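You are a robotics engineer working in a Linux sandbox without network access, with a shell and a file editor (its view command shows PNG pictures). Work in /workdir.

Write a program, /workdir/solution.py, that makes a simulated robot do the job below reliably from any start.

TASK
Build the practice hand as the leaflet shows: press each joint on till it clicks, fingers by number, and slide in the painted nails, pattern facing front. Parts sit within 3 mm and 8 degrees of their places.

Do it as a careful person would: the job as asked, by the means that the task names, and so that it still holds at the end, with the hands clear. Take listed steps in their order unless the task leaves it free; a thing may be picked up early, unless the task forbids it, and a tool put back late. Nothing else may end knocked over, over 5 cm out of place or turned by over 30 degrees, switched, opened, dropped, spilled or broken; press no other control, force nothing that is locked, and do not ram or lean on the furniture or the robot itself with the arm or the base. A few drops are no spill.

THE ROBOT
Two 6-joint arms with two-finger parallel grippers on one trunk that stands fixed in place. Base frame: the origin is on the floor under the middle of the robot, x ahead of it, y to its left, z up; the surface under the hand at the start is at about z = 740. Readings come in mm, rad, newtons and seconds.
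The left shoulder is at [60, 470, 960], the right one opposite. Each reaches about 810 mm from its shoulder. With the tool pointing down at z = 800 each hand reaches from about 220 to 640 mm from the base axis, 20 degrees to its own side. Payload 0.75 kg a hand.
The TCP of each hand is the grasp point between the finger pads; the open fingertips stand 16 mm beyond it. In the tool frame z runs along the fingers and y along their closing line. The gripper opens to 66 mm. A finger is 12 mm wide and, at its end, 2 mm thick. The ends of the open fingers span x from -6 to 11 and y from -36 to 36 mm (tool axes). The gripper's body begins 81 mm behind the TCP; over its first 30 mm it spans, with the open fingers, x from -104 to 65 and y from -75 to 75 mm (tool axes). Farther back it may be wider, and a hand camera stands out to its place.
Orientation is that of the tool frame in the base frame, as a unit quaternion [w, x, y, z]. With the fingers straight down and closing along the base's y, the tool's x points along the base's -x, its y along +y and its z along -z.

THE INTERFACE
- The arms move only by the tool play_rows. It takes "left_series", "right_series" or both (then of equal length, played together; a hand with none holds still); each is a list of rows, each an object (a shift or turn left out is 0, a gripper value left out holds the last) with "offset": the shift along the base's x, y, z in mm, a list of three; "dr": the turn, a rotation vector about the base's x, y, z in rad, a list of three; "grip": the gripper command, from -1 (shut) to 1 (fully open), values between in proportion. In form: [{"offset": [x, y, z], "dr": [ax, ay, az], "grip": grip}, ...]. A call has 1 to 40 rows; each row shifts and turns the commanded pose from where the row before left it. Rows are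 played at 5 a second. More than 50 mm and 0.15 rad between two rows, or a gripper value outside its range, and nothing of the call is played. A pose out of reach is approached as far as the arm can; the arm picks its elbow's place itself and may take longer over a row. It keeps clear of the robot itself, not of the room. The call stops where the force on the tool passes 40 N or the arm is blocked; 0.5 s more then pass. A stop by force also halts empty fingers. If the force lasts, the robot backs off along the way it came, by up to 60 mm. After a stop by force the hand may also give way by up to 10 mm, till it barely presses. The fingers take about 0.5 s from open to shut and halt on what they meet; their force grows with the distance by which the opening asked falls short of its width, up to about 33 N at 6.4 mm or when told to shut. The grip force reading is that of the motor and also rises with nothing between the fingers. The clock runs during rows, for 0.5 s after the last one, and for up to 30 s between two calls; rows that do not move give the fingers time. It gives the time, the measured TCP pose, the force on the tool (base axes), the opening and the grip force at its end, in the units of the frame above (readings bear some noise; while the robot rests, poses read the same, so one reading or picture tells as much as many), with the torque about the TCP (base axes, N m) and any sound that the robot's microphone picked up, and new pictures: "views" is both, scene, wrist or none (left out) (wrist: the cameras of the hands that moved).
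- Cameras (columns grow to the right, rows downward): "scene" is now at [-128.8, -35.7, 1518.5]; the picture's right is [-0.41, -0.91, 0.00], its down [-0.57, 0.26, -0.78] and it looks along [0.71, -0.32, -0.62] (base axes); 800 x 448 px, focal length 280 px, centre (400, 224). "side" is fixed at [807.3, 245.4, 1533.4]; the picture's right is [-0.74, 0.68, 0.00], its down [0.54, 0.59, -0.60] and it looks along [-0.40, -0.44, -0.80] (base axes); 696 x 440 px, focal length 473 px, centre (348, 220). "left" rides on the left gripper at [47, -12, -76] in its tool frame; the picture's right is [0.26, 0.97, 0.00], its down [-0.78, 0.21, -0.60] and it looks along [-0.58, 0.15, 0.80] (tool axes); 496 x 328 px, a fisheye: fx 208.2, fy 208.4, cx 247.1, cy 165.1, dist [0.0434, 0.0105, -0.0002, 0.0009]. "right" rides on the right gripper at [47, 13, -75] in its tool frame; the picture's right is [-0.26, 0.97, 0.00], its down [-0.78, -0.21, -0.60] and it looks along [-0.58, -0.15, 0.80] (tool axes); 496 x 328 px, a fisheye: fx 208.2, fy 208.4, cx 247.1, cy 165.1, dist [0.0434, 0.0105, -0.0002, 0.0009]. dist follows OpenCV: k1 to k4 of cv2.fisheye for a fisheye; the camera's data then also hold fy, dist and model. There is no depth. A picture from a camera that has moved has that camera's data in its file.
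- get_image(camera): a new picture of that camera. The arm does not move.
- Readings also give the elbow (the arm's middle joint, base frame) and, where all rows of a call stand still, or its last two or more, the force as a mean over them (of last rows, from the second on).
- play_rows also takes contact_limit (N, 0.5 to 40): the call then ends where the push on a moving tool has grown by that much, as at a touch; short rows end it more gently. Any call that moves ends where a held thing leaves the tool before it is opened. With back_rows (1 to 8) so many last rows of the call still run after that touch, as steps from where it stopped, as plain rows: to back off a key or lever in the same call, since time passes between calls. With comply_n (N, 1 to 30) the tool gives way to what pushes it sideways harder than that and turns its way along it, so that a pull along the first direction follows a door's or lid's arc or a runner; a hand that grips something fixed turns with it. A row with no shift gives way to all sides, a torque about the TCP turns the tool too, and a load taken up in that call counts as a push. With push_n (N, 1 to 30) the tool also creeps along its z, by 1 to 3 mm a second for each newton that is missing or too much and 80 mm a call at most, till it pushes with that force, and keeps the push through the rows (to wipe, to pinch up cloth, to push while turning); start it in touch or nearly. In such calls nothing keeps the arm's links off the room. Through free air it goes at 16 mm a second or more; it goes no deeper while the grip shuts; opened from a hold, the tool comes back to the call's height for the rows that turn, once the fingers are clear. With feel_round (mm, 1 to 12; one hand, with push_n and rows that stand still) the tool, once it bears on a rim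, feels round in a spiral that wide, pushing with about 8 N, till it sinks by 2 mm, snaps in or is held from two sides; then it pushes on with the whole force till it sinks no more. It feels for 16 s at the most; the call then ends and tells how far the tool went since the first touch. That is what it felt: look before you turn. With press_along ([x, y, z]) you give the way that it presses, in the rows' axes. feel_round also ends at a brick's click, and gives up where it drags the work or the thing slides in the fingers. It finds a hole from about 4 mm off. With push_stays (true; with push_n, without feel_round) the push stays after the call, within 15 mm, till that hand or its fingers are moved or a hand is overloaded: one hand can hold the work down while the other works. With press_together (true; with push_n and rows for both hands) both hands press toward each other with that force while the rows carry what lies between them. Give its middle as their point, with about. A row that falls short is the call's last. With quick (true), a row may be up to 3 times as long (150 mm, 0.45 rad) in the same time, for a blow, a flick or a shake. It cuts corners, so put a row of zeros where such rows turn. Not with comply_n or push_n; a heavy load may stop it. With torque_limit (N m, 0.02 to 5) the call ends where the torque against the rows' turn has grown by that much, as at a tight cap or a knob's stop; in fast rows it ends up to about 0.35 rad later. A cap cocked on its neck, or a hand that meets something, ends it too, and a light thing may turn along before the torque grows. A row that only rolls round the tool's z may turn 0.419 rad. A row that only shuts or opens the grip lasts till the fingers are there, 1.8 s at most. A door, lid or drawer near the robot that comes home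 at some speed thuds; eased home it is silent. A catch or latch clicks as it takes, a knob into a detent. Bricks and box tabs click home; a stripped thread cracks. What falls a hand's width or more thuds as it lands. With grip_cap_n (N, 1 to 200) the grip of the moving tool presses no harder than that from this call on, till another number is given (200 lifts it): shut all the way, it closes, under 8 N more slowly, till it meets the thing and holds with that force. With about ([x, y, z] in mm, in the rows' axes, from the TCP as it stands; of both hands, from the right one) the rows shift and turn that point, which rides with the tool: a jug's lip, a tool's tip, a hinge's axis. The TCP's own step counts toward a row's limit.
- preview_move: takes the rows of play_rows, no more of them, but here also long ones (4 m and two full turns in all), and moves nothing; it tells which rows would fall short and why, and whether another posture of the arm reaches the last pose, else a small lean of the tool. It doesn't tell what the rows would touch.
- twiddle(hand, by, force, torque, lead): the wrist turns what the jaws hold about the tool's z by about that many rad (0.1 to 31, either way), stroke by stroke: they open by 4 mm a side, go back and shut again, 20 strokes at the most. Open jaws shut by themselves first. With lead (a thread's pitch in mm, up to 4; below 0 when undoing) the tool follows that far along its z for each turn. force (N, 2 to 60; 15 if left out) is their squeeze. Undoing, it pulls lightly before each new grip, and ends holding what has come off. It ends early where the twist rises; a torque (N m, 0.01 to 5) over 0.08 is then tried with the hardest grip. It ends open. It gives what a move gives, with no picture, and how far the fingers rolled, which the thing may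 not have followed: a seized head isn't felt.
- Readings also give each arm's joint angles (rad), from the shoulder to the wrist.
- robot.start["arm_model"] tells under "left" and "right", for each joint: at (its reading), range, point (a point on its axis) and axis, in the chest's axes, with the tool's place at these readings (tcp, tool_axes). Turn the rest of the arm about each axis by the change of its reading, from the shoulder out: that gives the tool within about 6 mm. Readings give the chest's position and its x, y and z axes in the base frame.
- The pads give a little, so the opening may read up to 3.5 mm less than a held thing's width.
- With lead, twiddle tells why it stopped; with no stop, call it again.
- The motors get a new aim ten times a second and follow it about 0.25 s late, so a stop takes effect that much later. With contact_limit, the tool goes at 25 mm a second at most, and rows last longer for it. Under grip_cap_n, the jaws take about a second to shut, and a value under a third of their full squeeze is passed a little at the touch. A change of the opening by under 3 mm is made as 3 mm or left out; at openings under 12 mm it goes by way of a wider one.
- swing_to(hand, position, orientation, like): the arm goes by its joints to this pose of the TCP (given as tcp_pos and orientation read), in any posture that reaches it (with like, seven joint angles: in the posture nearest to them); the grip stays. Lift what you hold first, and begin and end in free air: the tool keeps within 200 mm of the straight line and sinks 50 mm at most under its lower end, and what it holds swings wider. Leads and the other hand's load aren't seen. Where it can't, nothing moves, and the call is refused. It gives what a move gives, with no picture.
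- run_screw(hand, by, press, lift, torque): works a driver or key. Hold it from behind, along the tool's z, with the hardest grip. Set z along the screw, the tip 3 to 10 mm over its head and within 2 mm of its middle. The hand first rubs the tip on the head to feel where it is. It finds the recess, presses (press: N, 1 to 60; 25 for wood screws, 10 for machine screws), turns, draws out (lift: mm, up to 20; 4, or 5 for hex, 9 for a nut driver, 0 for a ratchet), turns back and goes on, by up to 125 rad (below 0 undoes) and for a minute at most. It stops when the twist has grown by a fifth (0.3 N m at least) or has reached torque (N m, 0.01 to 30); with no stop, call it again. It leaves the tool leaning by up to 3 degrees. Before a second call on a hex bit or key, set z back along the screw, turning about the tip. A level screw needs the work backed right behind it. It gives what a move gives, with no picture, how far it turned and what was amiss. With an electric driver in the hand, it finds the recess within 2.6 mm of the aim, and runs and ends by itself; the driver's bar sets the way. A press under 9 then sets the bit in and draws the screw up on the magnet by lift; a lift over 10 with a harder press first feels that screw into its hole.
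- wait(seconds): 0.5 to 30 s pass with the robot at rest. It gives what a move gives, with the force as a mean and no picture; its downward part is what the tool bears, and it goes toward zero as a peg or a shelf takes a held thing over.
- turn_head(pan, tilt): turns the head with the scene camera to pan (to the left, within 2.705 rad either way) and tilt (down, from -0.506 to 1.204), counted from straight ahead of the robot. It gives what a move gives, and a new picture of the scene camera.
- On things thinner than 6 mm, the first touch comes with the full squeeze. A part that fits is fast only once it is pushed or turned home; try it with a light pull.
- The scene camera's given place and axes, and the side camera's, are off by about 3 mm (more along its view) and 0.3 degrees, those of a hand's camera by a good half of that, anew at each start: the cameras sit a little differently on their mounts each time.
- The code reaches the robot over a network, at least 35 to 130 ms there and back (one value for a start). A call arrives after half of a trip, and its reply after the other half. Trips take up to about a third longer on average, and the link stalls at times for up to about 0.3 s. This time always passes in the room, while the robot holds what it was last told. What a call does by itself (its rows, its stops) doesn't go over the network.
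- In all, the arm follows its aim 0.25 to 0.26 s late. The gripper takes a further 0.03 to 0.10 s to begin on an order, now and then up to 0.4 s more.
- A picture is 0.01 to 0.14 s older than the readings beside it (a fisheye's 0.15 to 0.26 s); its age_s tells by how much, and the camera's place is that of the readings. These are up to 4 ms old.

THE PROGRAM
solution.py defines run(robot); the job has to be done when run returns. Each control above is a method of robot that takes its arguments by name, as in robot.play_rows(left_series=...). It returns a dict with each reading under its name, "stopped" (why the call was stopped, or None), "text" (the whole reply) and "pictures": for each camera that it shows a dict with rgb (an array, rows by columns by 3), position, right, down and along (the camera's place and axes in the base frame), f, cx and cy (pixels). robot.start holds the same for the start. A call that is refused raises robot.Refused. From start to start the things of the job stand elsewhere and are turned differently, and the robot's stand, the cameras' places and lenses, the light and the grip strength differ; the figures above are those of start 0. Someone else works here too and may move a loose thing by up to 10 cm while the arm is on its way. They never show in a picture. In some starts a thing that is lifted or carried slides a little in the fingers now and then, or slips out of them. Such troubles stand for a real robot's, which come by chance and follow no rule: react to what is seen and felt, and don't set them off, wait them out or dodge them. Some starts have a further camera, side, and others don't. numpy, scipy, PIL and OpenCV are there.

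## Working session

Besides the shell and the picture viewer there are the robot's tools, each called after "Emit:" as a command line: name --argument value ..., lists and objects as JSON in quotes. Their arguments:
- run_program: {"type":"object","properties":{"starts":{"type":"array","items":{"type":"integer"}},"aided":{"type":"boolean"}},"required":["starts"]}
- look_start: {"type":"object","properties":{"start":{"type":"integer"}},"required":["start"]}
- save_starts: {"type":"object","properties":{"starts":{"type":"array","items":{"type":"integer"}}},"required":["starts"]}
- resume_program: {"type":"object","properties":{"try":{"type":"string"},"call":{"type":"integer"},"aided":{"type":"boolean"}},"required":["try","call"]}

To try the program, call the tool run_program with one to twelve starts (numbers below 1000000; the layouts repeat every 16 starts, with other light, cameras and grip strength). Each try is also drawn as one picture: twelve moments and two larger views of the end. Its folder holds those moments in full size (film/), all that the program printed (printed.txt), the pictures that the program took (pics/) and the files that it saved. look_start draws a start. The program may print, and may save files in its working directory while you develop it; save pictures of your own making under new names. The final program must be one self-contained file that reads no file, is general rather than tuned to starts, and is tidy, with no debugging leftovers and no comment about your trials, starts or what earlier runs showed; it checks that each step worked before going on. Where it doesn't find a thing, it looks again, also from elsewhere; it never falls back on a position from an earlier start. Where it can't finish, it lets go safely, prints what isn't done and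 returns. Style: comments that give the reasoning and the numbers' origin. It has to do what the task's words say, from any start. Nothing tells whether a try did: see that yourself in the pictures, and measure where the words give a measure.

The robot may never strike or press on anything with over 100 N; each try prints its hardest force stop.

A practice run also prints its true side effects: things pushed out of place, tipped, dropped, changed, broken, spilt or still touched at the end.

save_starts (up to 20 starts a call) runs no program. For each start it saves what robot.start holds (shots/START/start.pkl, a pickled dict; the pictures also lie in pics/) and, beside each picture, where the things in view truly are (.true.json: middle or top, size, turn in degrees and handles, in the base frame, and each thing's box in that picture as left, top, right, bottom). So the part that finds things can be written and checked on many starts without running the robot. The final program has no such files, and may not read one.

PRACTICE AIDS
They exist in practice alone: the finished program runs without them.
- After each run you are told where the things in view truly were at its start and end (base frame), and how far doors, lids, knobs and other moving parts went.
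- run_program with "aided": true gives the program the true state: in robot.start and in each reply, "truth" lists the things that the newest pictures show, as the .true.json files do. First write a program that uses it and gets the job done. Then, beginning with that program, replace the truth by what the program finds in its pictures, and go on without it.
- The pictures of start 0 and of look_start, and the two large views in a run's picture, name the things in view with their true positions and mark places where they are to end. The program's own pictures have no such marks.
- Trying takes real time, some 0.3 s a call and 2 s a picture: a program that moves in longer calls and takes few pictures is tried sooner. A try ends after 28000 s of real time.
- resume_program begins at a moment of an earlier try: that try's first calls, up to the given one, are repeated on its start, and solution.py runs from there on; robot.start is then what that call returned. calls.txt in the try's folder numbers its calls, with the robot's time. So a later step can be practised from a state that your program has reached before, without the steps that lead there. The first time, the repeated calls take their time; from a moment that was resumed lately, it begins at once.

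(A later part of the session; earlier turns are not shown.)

View /workdir/v/a.png

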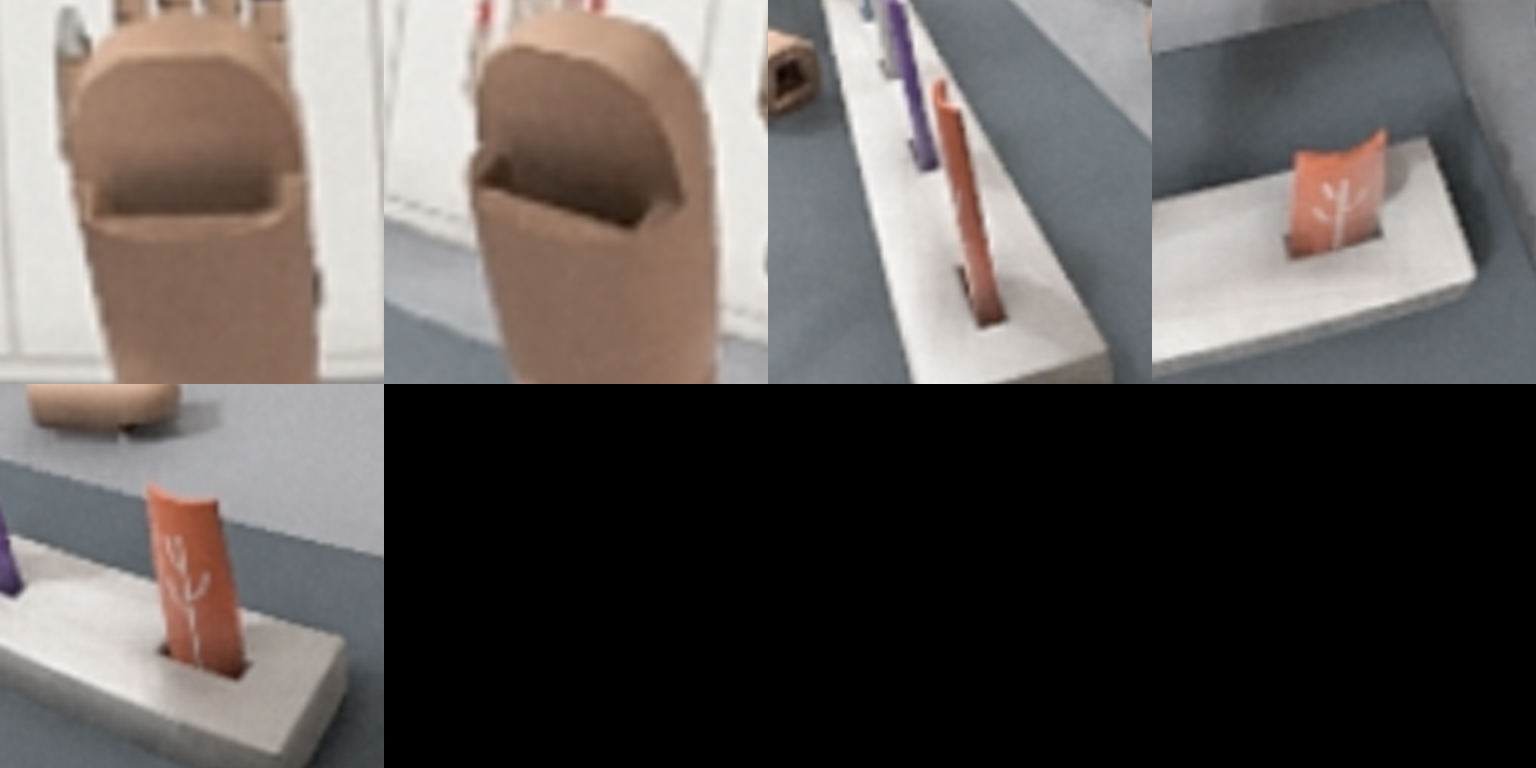

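```bash
cd /workdir; ls; ls src dev tools; wc -l src/*.py dev/rig.py; cat src/a_math.py src/b_shapes.py
```

```text
dev
pics
runs
shots
solution.py
src
start0
tools
v
dev:
P.json
P1.0.json
P1.6.json
P2.2.json
__pycache__
ba.py
build.py
cal.pkl
dbg.py
exp.py
kin.py
load.py
ov1.6.pkl
rig.py
shapes.py
show.py
sol.py
t1.py
t10.py
t11.py
t12.py
t13.py
t14.py
t15.py
t16.py
t17.py
t2.py
t3.py
t4.py
t5.py
t6.py
t7.py
t8.py
t9.py
vis.py

src:
a_math.py
b_shapes.py
c_vision.py
d_arm.py
e_clearance.py
f_parts.py
g_bench.py
h_hands.py

tools:
__pycache__
geo.py
mont.py
rot.py
summ.py
  147 src/a_math.py
  214 src/b_shapes.py
  245 src/c_vision.py
  244 src/d_arm.py
  129 src/e_clearance.py
  153 src/f_parts.py
   80 src/g_bench.py
  183 src/h_hands.py
   69 dev/rig.py
 1464 total
import functools
import itertools

import cv2
import numpy as np
from scipy.linalg import block_diag
from scipy.spatial.transform import Rotation

# ---------------------------------------------------------------- poses
# A pose is a 4 x 4 matrix in mm; the helpers also take stacks of them.

X, Y, Z = 0, 1, 2
UP = np.array([0., 0., 1.])
rad = np.radians
norm = np.linalg.norm


def turn(axis, angle):
    angle = np.asarray(angle, float)
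    pose = np.zeros(angle.shape + (4, 4))
    i, j = (axis + 1) % 3, (axis + 2) % 3
    pose[..., 3, 3] = pose[..., axis, axis] = 1
    pose[..., i, i] = pose[..., j, j] = np.cos(angle)
    pose[..., j, i] = np.sin(angle)
    pose[..., i, j] = -np.sin(angle)
    return pose


def shift(x=0., y=0., z=0.):
    place = np.stack(np.broadcast_arrays(x, y, z), -1)
    pose = np.tile(np.eye(4), place.shape[:-1] + (1, 1))
    pose[..., :3, 3] = place
    return pose


def inv(pose):
    back = pose.copy()
    back[..., :3, :3] = np.swapaxes(pose[..., :3, :3], -1, -2)
    back[..., :3, 3:] = -back[..., :3, :3] @ pose[..., :3, 3:]
    return back


def apply(pose, points):
    return np.asarray(points) @ pose[:3, :3].T + pose[:3, 3]


def apply_each(poses, point):
    return poses[:, :3, :3] @ point + poses[:, :3, 3]


def unit(vectors):
    return vectors / (norm(vectors, axis=-1, keepdims=True) + 1e-12)


def twist(six):
    """The pose made of a shift and a rotation vector."""
    pose = shift(*six[:3])
    pose[:3, :3] = Rotation.from_rotvec(six[3:]).as_matrix()
    return pose


def untwist(pose):
    return np.concatenate([pose[..., :3, 3], Rotation.from_matrix(pose[..., :3, :3]).as_rotvec()], -1)


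def step_between(a, b):
    """Shift and turn from pose a to pose b, in the axes that both are given in."""
    return np.r_[b[:3, 3] - a[:3, 3], untwist(b @ inv(a))[3:]]


def stepped(pose, six):
    moved = twist(np.r_[0, 0, 0, six[3:]]) @ pose
    moved[:3, 3] = pose[:3, 3] + six[:3]
    return moved


def leaning(azimuth, tilt, roll=0.):
    """Tool turned from straight down by tilt toward azimuth; at roll 0 its camera is on the low side."""
    return turn(Z, rad(azimuth)) @ turn(Y, np.pi - rad(tilt)) @ turn(Z, rad(roll))


def grid(*axes):
    """All combinations of the given values, one flat array for each axis."""
    return [a.ravel() for a in np.meshgrid(*axes, indexing='ij')]


# ---------------------------------------------------------------- kinematics
# Link lengths and limits are those of robot.start["arm_model"]; the left arm
# is the right one with joints 1, 4 and 6 counted the other way round.

SIDE = {'right': 1, 'left': -1}
UPPER_ARM, FOREARM, HAND, ELBOW_KINK = 305.9, 300.0, 199.6, 0.1957
# Limits for planning: joint 3 stops 0.3 rad short of a straight elbow and joint 5
# 0.3 rad short of a straight wrist, where rows could flip the posture.
LOWEST = np.array([-1.5, -1.5, ELBOW_KINK + 0.3, -2.4, 0.3, -2.85])
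HIGHEST = np.array([2.2, 1.19, 2.8, 2.4, 2.1, 2.85])


def shoulder(hand):
    return np.array([60., -470. * SIDE[hand], 960.])


def links(hand, q):
    """Poses of shoulder, elbow, wrist and tool for joint angles q."""
    q = np.moveaxis(np.asarray(q, float), -1, 0)
    side = SIDE[hand]
    base = shift(*shoulder(hand)) @ turn(Z, side * q[0])
    elbow = base @ turn(Y, q[1] + ELBOW_KINK) @ shift(z=UPPER_ARM)
    wrist = elbow @ turn(Y, q[2] - ELBOW_KINK) @ shift(z=FOREARM) @ turn(Z, side * q[3])
    return base, elbow, wrist, wrist @ turn(Y, q[4]) @ turn(Z, side * q[5]) @ shift(z=HAND)


def forward(hand, q):
    return links(hand, q)[3]


def inverse(hand, pose):
    """Joint angles with the elbow up and the wrist bent; out of reach gives a straight elbow."""
    side = SIDE[hand]
    wrist = pose[..., :3, 3] - HAND * pose[..., :3, 2] - shoulder(hand)
    span = norm(wrist, axis=-1)
    azimuth = np.arctan2(wrist[..., Y], wrist[..., X])
    pitch = np.arccos(wrist[..., Z] / span)

    def corner(near, far):
        return np.arccos(np.clip((near ** 2 + span ** 2 - far ** 2) / (2 * near * span), -1, 1))

    upper, lower = pitch - corner(UPPER_ARM, FOREARM), pitch + corner(FOREARM, UPPER_ARM)
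    rest = turn(Y, -lower) @ turn(Z, -azimuth) @ pose
    return np.stack([side * azimuth, upper - ELBOW_KINK, lower - upper + ELBOW_KINK,
                     side * np.arctan2(rest[..., 1, 2], rest[..., 0, 2]),
                     np.arccos(np.clip(rest[..., 2, 2], -1, 1)),
                     side * np.arctan2(rest[..., 2, 1], -rest[..., 2, 0])], -1)


def spare(q):
    """How far (rad) the nearest joint is from its planning limit."""
    return np.minimum(q - LOWEST, HIGHEST - q).min(-1)


def jacobian(hand, q, point=(0, 0, 0)):
    """Shift and turn, in base axes, of a point of the tool for each joint."""
    base, elbow, wrist, tool = links(hand, q)
    side = SIDE[hand]
    axes = np.array([side * UP, base[:3, Y], base[:3, Y], side * wrist[:3, Z], wrist[:3, Y], side * tool[:3, Z]])
    pivots = np.array([m[:3, 3] for m in (base, base, elbow, wrist, wrist, wrist)])
    return np.c_[np.cross(axes, apply(tool, point) - pivots), axes].T


# ---------------------------------------------------------------- shapes

# Typical colours of the surfaces. They only decide which colour difference marks an edge.
PAINT = {'skin': (200, 150, 118), 'white': (205, 203, 200), 'board': (72, 84, 92), 'table': (145, 145, 150),
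         'black': (55, 53, 55), 'steel': (105, 108, 112), 'green': (110, 150, 110), 'hole': (30, 25, 22),
         'robot': (32, 32, 33), 'room': (170, 168, 168), 'grey': (165, 167, 170), 'orange': (190, 80, 45),
         'blue': (75, 135, 185), 'pink': (190, 85, 135), 'purple': (90, 45, 135)}
INK = {name: i for i, name in enumerate(PAINT)}


class Solid:
    """A convex solid lofted through rings of equally many points."""

    def __init__(self, rings, paint, ends=(True, True), drawn=True):
        rings = np.array(rings, float)
        self.rings, self.paint, self.drawn = rings, INK[paint], drawn
        self.points = rings.reshape(-1, 3)
        self.middle = (self.points.min(0) + self.points.max(0)) / 2
        self.radius = norm(self.points - self.middle, axis=1).max()
        ahead = np.roll(rings, -1, 1)
        caps = [np.cross(rings[i] - rings[i].mean(0), ahead[i] - rings[i].mean(0)).sum(0) for i in (0, -1)]
        normals = unit(np.vstack([np.cross(ahead[1:] - rings[:-1], rings[1:] - ahead[:-1]).reshape(-1, 3),
                                  -caps[0], caps[1]]))
        self.normals = normals * np.sign(normals[-1] @ (rings[-1].mean(0) - rings[0].mean(0)))
        self.offsets = (self.points @ self.normals.T).max(0)
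        # An edge is two points and the two faces that meet there. An end that
        # merges into another solid has no rim.
        corner = np.arange(len(self.points)).reshape(rings.shape[:2])
        face = corner[:-1]
        cap = np.full((1, rings.shape[1]), face.size)
        around = np.stack([corner, np.roll(corner, -1, 1), np.vstack([cap, face]), np.vstack([face, cap + 1])], -1)
        along = np.stack([corner[:-1], corner[1:], np.roll(face, 1, 1), face], -1)
        around = around[(0 if ends[0] else 1):(None if ends[1] else -1)]
        self.edges = np.vstack([around.reshape(-1, 4), along.reshape(-1, 4)])

    def outline(self, eye):
        """The edges between a face that looks at the eye and one that looks away."""
        facing = self.normals @ eye > self.offsets
        return self.edges[(facing[self.edges[:, 2]] != facing[self.edges[:, 3]]) & self.drawn, :2]

    def hit(self, eye, rays):
        """How far each ray goes till it enters the solid."""
        depth = np.full(len(rays), np.inf)
        to_middle = self.middle - eye
        ahead = rays @ to_middle
        near = np.nonzero((to_middle @ to_middle - ahead ** 2 < self.radius ** 2) & (ahead > -self.radius))[0]
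        if len(near):
            slope = rays[near] @ self.normals.T
            entering = slope <= -1e-9
            cut = (self.offsets - self.normals @ eye) / np.where(entering, slope, np.maximum(slope, 1e-9))
            first, last = np.where(entering, cut, -np.inf).max(1), np.where(entering, np.inf, cut).min(1)
            depth[near] = np.where((first < last) & (first > 0), first, np.inf)
        return depth

    def distance(self, points):
        """A lower bound of each point's distance; below 0 inside."""
        return (points @ self.normals.T - self.offsets).max(-1)

    def cloud(self, pitch):
        """Points on the surface, about pitch apart."""
        rings = np.concatenate([self.rings[:1].mean(1, keepdims=True) + 0 * self.rings[:1], self.rings,
                                self.rings[-1:].mean(1, keepdims=True) + 0 * self.rings[:1]])
        for _ in range(2):
            rings = np.concatenate([np.linspace(a, b, int(norm(b - a, axis=1).max() / pitch) + 2)
                                    for a, b in zip(rings, rings[1:])])
            rings = np.swapaxes(np.concatenate([rings, rings[:, :1]], 1), 0, 1)
        points = rings.reshape(-1, 3)
        return points[np.unique(np.round(points / pitch), axis=0, return_index=True)[1]]


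class Mark:
    """A patch of another colour on a surface; its corners go anticlockwise, seen from outside."""

    def __init__(self, points, normal, inner, outer):
        self.points = np.array(points, float)
        self.normal = np.broadcast_to(np.array(normal, float), self.points.shape)
        self.inner, self.outer = INK[inner], INK[outer]
        corner = np.arange(len(self.points))
        self.edges = np.c_[corner, np.roll(corner, -1)]

    def outline(self, eye):
        return self.edges[(unit(eye - self.points) * self.normal).sum(1) > 0.25]


class Frame:
    """Something with a pose in its parent's axes and, mostly, shapes."""

    def __init__(self, pose, parent=None, shapes=()):
        self.pose, self.parent, self.shapes = pose, parent, list(shapes)
        self.solids = [shape for shape in self.shapes if isinstance(shape, Solid)]
        self.clouds = {}

    def cloud(self, pitch):
        """Points on its solids, leaving out those as large as the board."""
        if pitch not in self.clouds:
            self.clouds[pitch] = np.vstack([solid.cloud(pitch) for solid in self.solids if solid.radius < 250])
        return self.clouds[pitch]

    def world(self):
        return self.pose if self.parent is None else self.parent.world() @ self.pose

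    def chain(self):
        return [self] + (self.parent.chain() if self.parent else [])

    def attach(self, parent):
        """Rides with another parent from now on, without moving."""
        pose = self.world()
        self.pose, self.parent = (pose if parent is None else inv(parent.world()) @ pose), parent


def oval(width, depth, z, power=2., x=0., count=24):
    angle = (np.arange(count) + 0.5) * 2 * np.pi / count
    ring = np.c_[np.cos(angle), np.sin(angle)]
    # The corners stand out a little, so that the polygon is as wide as the oval on average.
    ring = np.sign(ring) * np.abs(ring) ** (2 / power) * [width / 2, depth / 2] / np.cos(np.pi / count) ** 0.66
    return np.c_[ring + [x, 0], np.full(count, z)]


def dovetail(front, back, depth, z, x=0., y=0., inset=0.):
    """The keyed cross-section of all pegs and holes: wide side to the front."""
    a, b, d = front / 2 - 1.3 * inset, back / 2 - 0.75 * inset, depth / 2 - inset
    return np.array([[-a, -d, z], [a, -d, z], [b, d, z], [-b, d, z]]) + [x, y, 0]


def oblong(x0, x1, y0, y1, z):
    return [[x0, y0, z], [x1, y0, z], [x1, y1, z], [x0, y1, z]]


def block(x0, x1, y0, y1, z0, z1, paint, drawn=True):
    return Solid([oblong(x0, x1, y0, y1, z0), oblong(x0, x1, y0, y1, z1)], paint, drawn=drawn)


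# The kit. Each part's origin is the middle of its foot, with z up and y to the back.
# The sizes are those of the product, measured in close pictures of its parts.
COLOUR = {1: 'grey', 2: 'orange', 3: 'blue', 4: 'pink', 5: 'purple'}    # of label and nail, from the leaflet
FINGER_LENGTH = {1: 27.5, 2: 43.5, 3: 52.5, 4: 47.5, 5: 34.5}           # without the peg
PALM_SEAT = {1: (-73., 0., 52.4), **{n: ((n - 3.5) * 25.5, 0., 85.4) for n in (2, 3, 4, 5)}}
PEG_HEIGHT, BOARD_THICKNESS = 9.5, 8.
HOLDERS = [(110. + 40 * k, y, 0.) for y in (-68., -5.) for k in range(5)]
RACK_SLOTS = [(110. + 40 * k, 62., 2.) for k in range(5)]


def peg(x, z):
    return Solid([dovetail(9, 5, 6.4, z + up, x, 0, inset) for up, inset in ((0, 0), (7.6, 0), (PEG_HEIGHT, 1))], 'white')


def board_shapes():
    holders = [Solid([dovetail(9, 4.1, 6, z, x, y, inset) for z, inset in ((0, 0), (7, 1))], 'white')
               for x, y, _ in HOLDERS]
    return [block(-900, 900, -500, 600, -30, -BOARD_THICKNESS, 'table', drawn=False),
            block(-300, 300, -105, 105, -BOARD_THICKNESS, 0, 'board'),
            block(93.2, 287, 52, 73, 0, 11.6, 'white')] + holders


def stand_shapes():
    return [Solid([oval(d, d, z, count=48) for d, z in ((115.4, 0), (115.4, 15), (110, 18))], 'black'),
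            Solid([dovetail(23.4, 13, 11, z, inset=inset) for z, inset in ((18, 0), (58, 0), (60, 1.5))], 'steel')]


def cuff_shapes():
    rings = [oval(57.4 - inset, 41.6 - inset, z, 2.27, count=36) for z, inset in ((0, 2), (1.75, 0), (20.25, 0), (22, 2))]
    return [Solid(rings, 'green'), Mark(dovetail(25.4, 16.5, 12.9, 22), UP, 'hole', 'green')]


def label(x, y, z, radius, n, bend=1e4):
    """The numbered dot on a front that curves back with the radius bend."""
    angle = np.arange(20) * np.pi / 10
    round_by = radius * np.cos(angle) / bend
    points = np.c_[x + bend * np.sin(round_by), y + bend * (1 - np.cos(round_by)), z + radius * np.sin(angle)]
    return Mark(points, np.c_[np.sin(round_by), -np.cos(round_by), 0 * angle], COLOUR[n] if n > 1 else 'white', 'skin')


def palm_shapes():
    rings = [oval(*ring, count=32) for ring in (
        (53.9, 36.7, 0, 2), (56.3, 38, 11.4, 2), (91, 31.7, 41.3, 3.6), (100.8, 27.2, 62.4, 4.4),
        (102.9, 24.4, 82, 4.4), (99.6, 21.2, 85.4, 4.4))]
    ball = [oval(31.9, 29.1, 21.8, x=-33.9), oval(22.2, 19.7, 38.4, x=-67.6), oval(20.2, 19.7, 52.4, x=-73)]
    return ([Solid(rings[1:], 'skin', ends=(False, True)), Solid(rings[:2], 'skin', ends=(True, False)),
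             Solid(ball, 'skin', ends=(False, True)), label(-61.9, -13.6, 38.7, 5.8, 1)]
            + [peg(x, z) for x, _, z in PALM_SEAT.values()]
            + [label(PALM_SEAT[n][0], -14, 74.9, 5.8, n) for n in (2, 3, 4, 5)])


def finger_shapes(n):
    length = FINGER_LENGTH[n]
    return [Solid([oval(18.3, 17.1, 0, 2.2), oval(17.9, 16.7, length, 2.2)], 'skin'), peg(0, length),
            label(0, -8.55, 0.53 * length, 6.2, n, bend=9.)]


def tip_shapes():
    def behind_bed(width, depth, y, z):
        """The part of an oval that lies behind the nail bed, which is flat at y = -2."""
        start = -np.arcsin(((2 + y) / (depth / 2)) ** (2.7 / 2))
        angle = np.linspace(start, np.pi - start, 15)
        ring = np.c_[np.cos(angle), np.sin(angle)]
        return np.c_[np.sign(ring) * np.abs(ring) ** (2 / 2.7) * [width / 2, depth / 2] + [0, y], np.full(15, z)]

    return [Solid([oval(*ring, 2.7) for ring in ((17.2, 16.2, 0), (18.8, 17.35, 11), (18.9, 17.2, 23.9))], 'skin'),
            Solid([behind_bed(*ring) for ring in ((18.9, 17.2, 0, 23.9), (17.5, 16.3, 0, 29), (14.6, 12.9, 0.3, 33),
                                                  (9.3, 7, 0.6, 35.5))], 'skin', ends=(False, True))]


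def nail_shapes(n):
    return [Solid([[[-w / 2, 0.9, z], [-w / 4, -0.6, z], [w / 4, -0.6, z], [w / 2, 0.9, z]]
                   for w, z in ((12, 0), (10.5, 38))], COLOUR[n])]


def jaw_shapes(side):
    """A jaw is a pointed wedge; its pad lies at y = 0. The sizes are from its silhouettes."""
    rings = [oblong(x0, x1, 0, side * thick, z) for z, x0, x1, thick in (
        (-81, -28, 29, 29), (-52, -28, 29, 27), (-15, -15, 17, 14), (5, -5.5, 11, 5.8), (16, 0.5, 7.5, 2))]
    return [Solid(rings[:3], 'robot', drawn=False), Solid(rings[2:], 'robot', drawn=False)]
```

```bash
cd /workdir; cat src/c_vision.py
```

```text
# ---------------------------------------------------------------- fitting shapes to pictures

def edge_probes():
    """For each pair of paints, the mix of R, G and B that rises from the second to the first.

    Hue is used where it differs, as shadows leave it alone. Where neither hue nor
    brightness differs much, the edge's sign is open and it counts for little.
    """
    colours = np.array(list(PAINT.values()), float)
    bright = colours.mean(1)
    hue = colours / bright[:, None]
    by_hue = hue[:, None] - hue[None]
    by_light = np.log(bright[:, None] / bright[None])
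    coloured = norm(by_hue, axis=2) > 0.25
    vague = ~coloured & (np.abs(by_light) <= 0.4)
    return np.where(coloured[..., None], unit(by_hue), np.where(vague, 1, np.sign(by_light))[..., None] / 3), vague


PROBE, VAGUE = edge_probes()
GAMMA = 1.4    # undoes enough of the tone curve that bright things measure no wider than they are


def camera_pose(picture):
    u, _, v = np.linalg.svd(np.c_[picture['right'], picture['down'], picture['along']])
    pose = shift(*picture['position'])
    pose[:3, :3] = u @ v
    return pose


class View:
    """A picture, the frame of its camera and the bodies that are expected in it."""

    def __init__(self, picture, frame, bodies):
        self.image = picture['rgb'].astype(np.float32)
        self.frame, self.bodies = frame, list(bodies)
        self.focal = np.array([picture['f'], picture.get('fy', picture['f'])])
        self.centre = np.array([picture['cx'], picture['cy']])
        self.fisheye = picture.get('dist')

    def bend(self, angle):
        return np.polyval(np.r_[self.fisheye[::-1], 1], angle ** 2)

    def project(self, points):
        """Pixels of points that are given in the camera's axes."""
        if self.fisheye is None:
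            return self.centre + self.focal * points[:, :2] / np.maximum(points[:, 2:], 1)
        aside = np.hypot(points[:, X], points[:, Y]) + 1e-9
        angle = np.arctan2(aside, points[:, Z])
        return self.centre + self.focal * points[:, :2] * (angle * self.bend(angle) / aside)[:, None]

    def pixels(self, points):
        return self.project(apply(inv(self.frame.world()), points))

    def rays(self, pixels):
        flat = (pixels - self.centre) / self.focal
        if self.fisheye is None:
            return unit(np.c_[flat, np.ones(len(flat))])
        angle = radius = norm(flat, axis=1) + 1e-9
        for _ in range(6):
            angle = radius / self.bend(angle)
        return np.c_[flat * (np.sin(angle) / radius)[:, None], np.cos(angle)]

    def inside(self, pixels, margin=4):
        within = ((pixels > margin) & (pixels < np.array(self.image.shape[1::-1]) - 1 - margin)).all(1)
        # The fisheye's picture is black outside a circle of 235 px.
        return within if self.fisheye is None else within & (norm(pixels - self.centre, axis=1) < 235 - margin)

    def cast(self, rays, bodies=None):
        """Depth, paint and body number of what each ray meets first."""
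        camera = self.frame.world()
        depth, paint, owner = np.full(len(rays), 1e4), np.full(len(rays), INK['room']), np.full(len(rays), -1)
        for number, body in enumerate(self.bodies if bodies is None else bodies):
            local = inv(body.world()) @ camera
            turned = rays @ local[:3, :3].T
            for solid in body.solids:
                reach = solid.hit(local[:3, 3], turned)
                nearer = reach < depth
                depth[nearer], paint[nearer], owner[nearer] = reach[nearer], solid.paint, number
        return depth, paint, owner

    def outline(self, bodies, gap=3.):
        """Points some px apart on the visible edges of bodies, with normals and the paints on both sides."""
        found = []
        for number, body in enumerate(bodies):
            seen = inv(self.frame.world()) @ body.world()
            eye = inv(seen)[:3, 3]
            for shape in body.shapes:
                edges = shape.outline(eye)
                if not len(edges):
                    continue
                start, end = shape.points[edges[:, 0]], shape.points[edges[:, 1]]
                length = self.focal[0] * np.arccos(np.clip((unit(start - eye) * unit(end - eye)).sum(1), -1, 1))
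                length = np.minimum(length, np.sqrt(60 * length))    # long straight edges need few points
                run = np.r_[0, np.cumsum(length)]
                pitch = np.clip(run[-1] / 16, 1, gap)
                at = np.arange(pitch / 2, run[-1], pitch)
                edge = np.searchsorted(run, at) - 1
                local = start[edge] + (end - start)[edge] * ((at - run[edge]) / length[edge])[:, None]
                paints = (shape.inner, shape.outer) if isinstance(shape, Mark) else (-1, -1)
                found.append((local, apply(seen, local), unit((end - start)[edge]) @ seen[:3, :3].T,
                              np.tile([number, self.bodies.index(body), *paints], (len(at), 1))))
        if not found:
            return None
        local, point, tangent, tag = map(np.concatenate, zip(*found))
        keep = self.inside(self.project(point)) & (point[:, Z] > 10) & (norm(point, axis=1) > 30)
        local, point, tangent, tag = local[keep], point[keep], tangent[keep], tag[keep]
        pixel, distance = self.project(point), norm(point, axis=1)
        normal = unit(self.project(point + 0.01 * tangent) - pixel)[:, ::-1] * [1, -1]
        rays = np.vstack([unit(point), self.rays(pixel + 1.2 * normal), self.rays(pixel - 1.2 * normal)])
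        depth, paint, owner = (a.reshape(3, -1) for a in self.cast(rays))
        mark = tag[:, 2] >= 0
        inner, outer = np.where(mark, tag[:, 2], paint[1]), np.where(mark, tag[:, 3], paint[2])
        keep = depth[0] > distance - np.where(mark, 1.5, 0.3)
        # Leave out what grazes something in front, and edges between equal paints.
        in_front = (owner[1:] != tag[:, 1]) & (depth[1:] < distance - 6)
        keep &= ~(in_front & (paint[1:] != INK['table']) & (paint[1:] != INK['board'])).any(0)
        keep &= (inner != outer) | (np.abs(depth[1] - depth[2]) > 12) & (inner == INK['skin'])
        if not keep.any():
            return None
        own = owner[1:] == tag[:, 1]
        outward = np.where(own[0] == own[1], np.sign(depth[1] - depth[2]), own[1] * 2 - 1) * ~mark
        found = {'local': local, 'pixel': pixel, 'normal': normal, 'body': tag[:, 0], 'outward': outward,
                 'doubt': np.hypot(1, 0.4 * self.focal[0] / distance),    # the shapes are true to about 0.2 mm
                 'probe': PROBE[inner, outer], 'vague': VAGUE[inner, outer]}
        return {name: values[keep] for name, values in found.items()}

    def find_edges(self, outline, reach):
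        """Offset along each normal (px) of the best edge within reach, and how much it counts."""
        offsets = np.arange(-reach - 1.5, reach + 1.6, 0.5)
        normal = outline['normal'][:, None]
        across = outline['pixel'][:, None] + normal * offsets[:, None]
        colour = sum(cv2.remap(self.image, (across + k * normal[..., ::-1] * [1, -1]).astype(np.float32), None,
                               cv2.INTER_CUBIC, borderMode=cv2.BORDER_REPLICATE) for k in (-1, 0, 1)) / 3
        level = np.maximum(colour.mean((1, 2)), 1)[:, None]
        colour = np.maximum(colour, 1) ** GAMMA
        signal = (colour * outline['probe'][:, None]).sum(2) / colour.mean((1, 2))[:, None]
        slope = (signal[:, 4:] + signal[:, 3:-1] - signal[:, 1:-3] - signal[:, :-4]) / (2 * GAMMA) * level / (level + 25)
        slope = np.where(outline['vague'][:, None], np.abs(slope), slope)
        middle, offsets = slope[:, 1:-1], offsets[3:-3]
        peak = (middle >= slope[:, :-2]) & (middle > slope[:, 2:])
        score = peak * np.minimum(middle, 0.15 + 0.2 * middle) * np.exp(-0.5 * (offsets / reach) ** 2)
        best = score.argmax(1)
        before, top, after = (slope[np.arange(len(best)), best + k] for k in range(3))
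        weight = np.clip((top - 0.025) / 0.06, 0, 1) * (score.max(1) > 0) * np.where(outline['vague'], 0.3, 1)
        offset = offsets[best] + 0.25 * (before - after) / np.minimum(before - 2 * top + after, -1e-9)
        return np.where(weight > 0, offset, 0), weight

    def best_shift(self, outline, reach):
        """The shift of the whole outline (px) that lays it on the most edges."""
        stride = 2 if reach > 12 else 1
        image = cv2.GaussianBlur(self.image, (0, 0), 0.6 + 0.6 * stride)
        level = cv2.blur(image.mean(2), (7, 7))[..., None] + 25
        slopes = np.dstack([cv2.Sobel(image, cv2.CV_32F, *d) / level for d in ((1, 0), (0, 1))]) * (1 + stride) / 6
        slopes = np.pad(slopes, ((reach, reach), (reach, reach), (0, 0)))
        steps = np.arange(-reach, reach + 1, stride)
        votes = np.zeros((len(steps), len(steps)))
        sure = ~outline['vague']
        for (u, v), normal, probe in zip(np.round(outline['pixel'][sure]).astype(int), outline['normal'][sure],
                                         outline['probe'][sure]):
            window = slopes[v:v + 2 * reach + 1:stride, u:u + 2 * reach + 1:stride]
            votes += np.clip(window @ np.outer(normal, probe).ravel(), -0.05, 0.12)
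        votes -= 0.1 * max(votes.max(), 1e-6) * (steps ** 2 + steps[:, None] ** 2) / reach ** 2
        row, column = np.unravel_index(votes.argmax(), votes.shape)
        return steps[[column, row]]

    def equations(self, outline, bodies, goal, frames):
        """How each outline point moves with each frame's pose and each body's swelling; how far its goal is (px)."""
        camera = self.frame.world()
        placed = np.array([body.world() for body in bodies])[outline['body']]
        world = np.einsum('nij,nj->ni', placed[:, :3, :3], outline['local']) + placed[:, :3, 3]
        point = apply(inv(camera), world)
        pixel, normal = self.project(point), outline['normal']
        slope = np.stack([((self.project(point + 0.01 * e) - pixel) * normal).sum(1) / 0.01 for e in np.eye(3)], 1)
        slope = slope @ camera[:3, :3].T
        columns = []
        for frame in frames:
            sign = np.array([(frame in body.chain()) - (frame in self.frame.chain()) for body in bodies])
            pose = frame.world()
            columns.append(np.c_[slope @ pose[:3, :3], np.cross(world - pose[:3, 3], slope) @ pose[:3, :3]]
                           * sign[outline['body'], None])
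        columns.append(np.eye(len(bodies))[outline['body']] * outline['outward'][:, None])
        return np.hstack(columns), ((goal - pixel) * normal).sum(1)


def spread(mm, degrees, axes=np.eye(4)):
    """Inverse covariance of a pose that is known to so many mm and degrees (one number or one for each axis).

    With axes, the pose itself, the numbers count in its parent's axes instead of its own.
    """
    turned = np.kron(np.eye(2), axes[:3, :3])
    return turned.T @ np.diag(1 / np.r_[np.broadcast_to(mm, 3), rad(np.broadcast_to(degrees, 3))] ** 2) @ turned


class Fit:
    """Moves frames till the outlines of bodies lie on the edges in the views.

    free gives each frame that may move the inverse covariance of its present pose. Blur makes
    a body look some 0.3 px wider or narrower; that is fitted too, or it would pass for distance.
    """

    def __init__(self, views, bodies, free, reaches=(5, 3, 2), search=0):
        self.frames, self.bodies = list(free), list(bodies)
        before = [frame.pose.copy() for frame in self.frames]
        prior = block_diag(*free.values(), np.eye(len(bodies)) / 0.3 ** 2)
        self.swelling = np.zeros(len(bodies))
        for stage, reach in enumerate(reaches):
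            matches = []
            for view in views:
                outline = view.outline(self.bodies)
                if outline:
                    if search and not stage:
                        outline['pixel'] += view.best_shift(outline, search)
                    offset, weight = view.find_edges(outline, reach)
                    matches.append((view, outline, outline['pixel'] + outline['normal'] * offset[:, None], weight))
            for k in range(5):
                self.normal = prior.copy()
                pull = -prior @ np.concatenate([untwist(inv(b) @ f.pose) for b, f in zip(before, self.frames)]
                                               + [self.swelling])
                scale = max(0.45, 0.3 * reach * 0.7 ** k)    # px; wider misses count less and less
                self.hits, self.tried = np.zeros((2, len(self.bodies)))
                for view, outline, goal, weight in matches:
                    slopes, miss = view.equations(outline, self.bodies, goal, self.frames)
                    miss -= self.swelling[outline['body']] * outline['outward']
                    doubt = scale * outline['doubt']
                    trust = weight / (2 * doubt) ** 2 / (1 + (miss / doubt) ** 2 * bool(k or stage))
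                    self.normal += (slopes.T * trust) @ slopes
                    pull += slopes.T @ (trust * miss)
                    sure = ~outline['vague']
                    np.add.at(self.tried, outline['body'], sure)
                    np.add.at(self.hits, outline['body'], sure & (weight > 0) & (np.abs(miss) < 0.8 * outline['doubt']))
                change = np.linalg.solve(self.normal, pull)
                self.swelling += change[6 * len(free):]
                for frame, six in zip(self.frames, change[:6 * len(free)].reshape(-1, 6)):
                    frame.pose = frame.pose @ twist(six)

    def share(self, body=None):
        """The part of a body's outline (or of all) that lies on edges."""
        pick = slice(None) if body is None else self.bodies.index(body)
        return np.sum(self.hits[pick]) / max(np.sum(self.tried[pick]), 1)

    def information(self, frame):
        i = 6 * self.frames.index(frame)
        return np.linalg.inv(np.linalg.inv(self.normal)[i:i + 6, i:i + 6])
```

```bash
cd /workdir; cat src/d_arm.py
```

```text
# ---------------------------------------------------------------- one arm

OPEN = 66.
# Dead band of each joint (rad): how far its aim has to turn back before it follows. These
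# lie at the low end of the measured bands, since too much would overshoot. Joint 2 carries
# the arm, so its band is given for a reach of 500 mm and grows with the reach.
BAND = np.array([9, 21, 13, 3.5, 3, 10]) / 1000
# Stiffness of the joints (N mm a rad), from pressing on the table.
STIFFNESS = np.array([240, 240, 240, 150, 150, 150]) * 1000.
STILL = [np.zeros(6)] * 3    # after three such rows the arm is within 0.2 mm of its rest
# What the calibration may find: joint offsets, sag of joints 2, 3 and 5, the
# shoulder's shift and turn, and the camera's shift and turn on its mount.
TOLERANCES = np.r_[0.03, 0.03, 0.03, 0.08, 0.04, 0.04, 0.015, 0.015, 0.015, 6, 6, 6, 0.008, 0.008, 0.002,
                   1.5, 1.5, 1.5, 0.004, 0.004, 0.004]


class Arm:
    """Moves an arm in true coordinates, which its camera teaches it."""

    def __init__(self, robot, hand):
        self.robot, self.hand = robot, hand
        self.slack = np.zeros(6)          # where each aim stands in its dead band, from -0.5 to 0.5
        self.aim = None                   # the joints' aims, while the tool bears on something
        self.bands = BAND.copy()
        self.errors = np.zeros(len(TOLERANCES))
        self.sightings = []
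        self.correction = np.eye(4)       # what the last picture showed beyond the calibration
        self.tool = Frame(np.eye(4))
        self.camera = Frame(np.eye(4), self.tool)
        self.jaws = [Frame(np.eye(4), self.tool, jaw_shapes(side)) for side in (1, -1)]
        self.clicked = False
        self.take(robot.start)
        self.mount = inv(self.read) @ camera_pose(robot.start['pictures'][hand])
        self.camera.pose = self.mount

    def take(self, reply):
        """Takes over the readings of a reply."""
        w, x, y, z = reply[self.hand + '_orientation']
        self.read = shift(*reply[self.hand + '_tcp_pos'])
        self.read[:3, :3] = Rotation.from_quat([x, y, z, w]).as_matrix()
        self.q = np.delete(reply[self.hand + '_joint angles'], 2)
        self.width = reply[self.hand + '_gripper_width']
        self.force = np.array(reply[self.hand + '_wrist_force'])
        self.reply = reply
        self.tool.pose = self.correction @ self.modelled(self.q, self.read, self.errors)
        for jaw, side in zip(self.jaws, (1, -1)):
            jaw.pose = shift(y=side * self.width / 2)

    # Calibration

    def joint_errors(self, q, errors):
        """True minus read joint angles; the sag follows each link's lever."""
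        upper, lower = np.sin(q[..., 1] + ELBOW_KINK), np.sin(q[..., 1] + q[..., 2])
        wrist = np.sin(q[..., 1] + q[..., 2] + q[..., 4] * np.cos(q[..., 3]))
        none = 0 * upper
        return errors[:6] + np.stack([none, errors[6] * (upper + 0.6 * lower - 1.3), errors[7] * (lower - 0.9), none,
                                      errors[8] * (wrist - 0.5), none], -1)

    def base_error(self, errors):
        at = shift(*shoulder(self.hand))
        return at @ twist(errors[9:15]) @ inv(at)

    def modelled(self, q, read, errors):
        true = forward(self.hand, q + self.joint_errors(q, errors))
        return self.base_error(errors) @ true @ inv(forward(self.hand, q)) @ read

    def pose_at(self, q):
        """The true pose of the tool at these joint readings."""
        return self.base_error(self.errors) @ forward(self.hand, q + self.joint_errors(q, self.errors))

    def joints_for(self, pose):
        """The joint readings at which the tool truly has this pose."""
        true = inverse(self.hand, inv(self.base_error(self.errors)) @ pose)
        q = true - self.joint_errors(true, self.errors)
        q[..., 2] = np.where(true[..., 2] < ELBOW_KINK + 0.2, 0, q[..., 2])    # out of reach stays so
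        return q

    def learn(self, information):
        """Adds the pose in which a picture showed the camera to the calibration."""
        seen = self.camera.world()
        # The calibration leaves about 0.5 mm and 0.2 degrees, however sharp a picture is.
        floor = np.linalg.inv(spread(0.5, 0.2))
        weight = np.linalg.cholesky(np.linalg.inv(np.linalg.inv(information) + floor)).T
        self.sightings = [s for s in self.sightings if norm(s[0] - self.q) > 0.15][-60:]
        self.sightings.append((self.q, self.read, inv(seen @ inv(self.camera.pose)), self.camera.pose, weight))
        q, read, back, mount, weights = map(np.array, zip(*self.sightings))

        def misses(errors):
            off = back @ self.modelled(q, read, errors) @ self.mount @ twist(errors[15:]) @ inv(mount)
            return np.einsum('nij,nj->ni', weights, untwist(off))

        for _ in range(3 if len(q) < 10 else 1):
            miss = misses(self.errors)
            slopes = np.stack([(misses(self.errors + 0.01 * e) - miss) / 0.01 for e in np.diag(TOLERANCES)], -1)
            trust = 1 / (1 + (miss ** 2).sum(1) / 30 * (len(q) > 4))
            normal = np.einsum('nia,n,nib->ab', slopes, trust, slopes) + np.eye(len(TOLERANCES))
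            pull = np.einsum('nia,n,ni->a', slopes, trust, miss) + self.errors / TOLERANCES
            self.errors = self.errors - TOLERANCES * np.linalg.solve(normal, pull)
        self.uncertainty = np.linalg.inv(normal)
        self.camera.pose = self.mount @ twist(self.errors[15:])
        self.tool.pose = seen @ inv(self.camera.pose)
        self.believe()

    def believe(self):
        """Keeps the tool's pose as pictures have just shown it for the moves near here."""
        self.correction = self.tool.pose @ inv(self.modelled(self.q, self.read, self.errors))

    # Motion

    def at(self, point):
        return apply(self.tool.pose, point)

    def band(self, q):
        reach = norm((forward(self.hand, q)[:3, 3] - shoulder(self.hand))[:2])
        return self.bands * [1, reach / 500, 1, 1, 1, 1]

    def play(self, steps, opening=None, **options):
        """Plays rows of shift and turn; tells whether all of them ran."""
        if self.aim is not None:
            self.aim = inverse(self.hand, functools.reduce(stepped, steps, forward(self.hand, self.aim)))
        rows = [{'offset': np.round(s[:3], 3).tolist(), 'dr': np.round(s[3:], 5).tolist()} for s in steps]
        if opening is not None:
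            rows[0]['grip'] = float(np.clip(2 * opening / OPEN - 1, -1, 1))
        for first in range(0, len(rows), 40):
            reply = self.robot.play_rows(**{self.hand + '_series': rows[first:first + 40]}, **options)
            self.take(reply)
            self.clicked |= any(line.startswith('heard') and ('snap' in line or 'click' in line)
                                for line in reply['text'].split('\n'))
            if reply['stopped'] or 'out of reach' in reply['text']:
                self.slack, self.aim = np.zeros(6), None
                return False
        return True

    def follow(self, path, pace=1., **options):
        """Goes along straight lines in joint space through the given joint angles."""
        aims, now, self.aim = [self.q + self.slack * self.band(self.q)], self.q, None
        for q in path:
            band = self.band(q)
            slack = np.clip(self.slack + 6 * (q - now) / band, -0.5, 0.5)
            aims += [aims[-1] + (slack - self.slack) * band + 0.02 * (q - now), q + slack * band]
            now, self.slack = q, slack
        fine = np.concatenate([np.linspace(a, b, 30)[:-1] for a, b in zip(aims, aims[1:])] + [aims[-1:]])
        poses = forward(self.hand, fine)
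        # A row may be 50 mm and 0.15 rad long; the joints, too, are kept to small steps.
        cost = np.max([norm(np.diff(poses[:, :3, 3], axis=0), axis=1) / 44,
                       norm(untwist(poses[1:] @ inv(poses[:-1]))[:, 3:], axis=1) / 0.13,
                       np.abs(np.diff(fine, axis=0)).max(1) / 0.16], 0) / pace
        run = np.r_[0, np.cumsum(cost + 1e-9)]
        # The first and last rows are half as long, to start and stop softly.
        count = int(run[-1]) + 2
        at = np.r_[0, (np.arange(count - 1) + 0.5) / (count - 1), 1] * run[-1]
        poses = forward(self.hand, np.stack([np.interp(at, run, column) for column in fine.T], 1))
        # The farther the arm reaches, the lower it hangs: 0.038 mm a mm, measured.
        poses[:, Z, 3] += 0.038 * norm((poses[:, :3, 3] - shoulder(self.hand))[:, :2], axis=1)
        if np.abs(now - self.q).max() > 0.4:
            self.correction = np.eye(4)    # it only holds near the posture of its picture
        return self.play([step_between(a, b) for a, b in zip(poses, poses[1:])] + STILL, **options)

    def line_to(self, pose):
        """Joint angles along a straight line from the tool to a true pose."""
        step = step_between(self.tool.pose, pose)
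        count = int(max(norm(step[:3]) / 15, norm(step[3:]) / 0.1)) + 1
        path = self.joints_for(np.array([stepped(self.tool.pose, step * k / count) for k in range(count + 1)]))
        return path[1:] - path[0] + self.q

    def glide(self, pose, pace=0.4, **options):
        return self.follow(self.line_to(pose), pace, **options)

    def command_for(self, by, point):
        """The shift to ask for so that a point of the tool shifts by so much, and each joint's share of it.

        The aim isn't turned for this: turns come out some 5 mrad off, shifts don't.
        """
        slopes, band = jacobian(self.hand, self.q, point), self.band(self.q)
        joints_per_mm = np.linalg.inv(slopes)[:, :3]
        step = np.array(by, float)
        for _ in range(400):
            asked = joints_per_mm @ step
            lost = np.clip(asked, (-0.5 - self.slack) * band, (0.5 - self.slack) * band)
            step += 0.3 * (by - slopes[:3] @ (asked - lost))
        return step, asked - lost, lost / band

    def nudge(self, by, point=(0, 0, 0), extra=0., **options):
        """Shifts a point of the tool, allowing for the joints' dead bands; extra is asked on top."""
        step, turned, taken_up = self.command_for(by, point)
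        before, count = self.q, int(norm(step + extra) / 6) + 1
        self.slack = self.slack + taken_up
        done = self.play([np.r_[(step + extra) / count, 0, 0, 0]] * count + STILL, **options)
        self.surprise = (turned - (self.q - before)) * np.sign(turned) * (np.abs(taken_up) > 0.8)
        return done

    def lower(self, point, place, within=0.5, shares=(0.3, 0.35, 0.45, 0.55, 1)):
        """Brings a point of the tool down to a true place in free air, mending its sideways miss on the way.

        Joint 2 has the widest dead band, and going down in steps never turns it back.
        """
        for _ in range(3):
            for share in shares:
                miss = place - self.at(point)
                if share == 1 and miss[Z] > -0.5 and norm(miss[:2]) < within:
                    break
                if not self.nudge([miss[X], miss[Y], min(share * miss[Z], -0.8)], point):
                    return False
                # A joint that turned back and fell short has a wider band than was thought.
                self.bands = np.clip(self.bands + 0.3 * self.surprise * [1, 1, 1, 0, 0, 0], 0.7 * BAND, 1.6 * BAND)
            if norm((place - self.at(point))[:2]) < within:
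                return True
            within *= 1.5
            self.nudge(place - self.at(point) + 11 * UP, point)
        return False

    def brace(self):
        """From here on the tool may be held up by something, so its aim is kept track of."""
        self.aim, self.anchor = self.q + self.slack * self.band(self.q), self.read

    def bear(self, point, force):
        """Presses a point of the tool with a force on what it touches.

        The joints are springs of about 2 mm a newton in all, so the aim lies far beyond the tool. Each
        gets the lag that its share of the force takes; a plain shift would press askew by 35 degrees.
        """
        if self.aim is None:
            self.brace()
        slopes = jacobian(self.hand, self.q, point)
        self.slack = np.clip(600 * np.linalg.solve(slopes, np.r_[unit(force), 0, 0, 0]), -0.5, 0.5)
        # The tool stays where the work has pushed it, but not turned: a part is a hinge between the pads.
        rest = self.q + np.linalg.solve(slopes, np.r_[0, 0, 0, step_between(self.read, self.anchor)[3:]])
        aim = rest + self.slack * self.band(self.q) + force @ slopes[:3] / STIFFNESS
        poses = forward(self.hand, np.linspace(self.aim, aim, int(np.abs(aim - self.aim).max() / 0.012) + 2))
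        return self.play([step_between(a, b) for a, b in zip(poses, poses[1:])] + STILL)

    def ease(self, point):
        self.bear(point, np.zeros(3))
        self.aim = None

    def grip(self, opening, **options):
        return self.play(STILL, opening, **options)

    def picture(self):
        """A picture at rest: the fisheye's are up to 0.26 s old, so the arm first stands still for a row."""
        self.play(STILL[:1], views='wrist')
        return self.reply['pictures'][self.hand]
```

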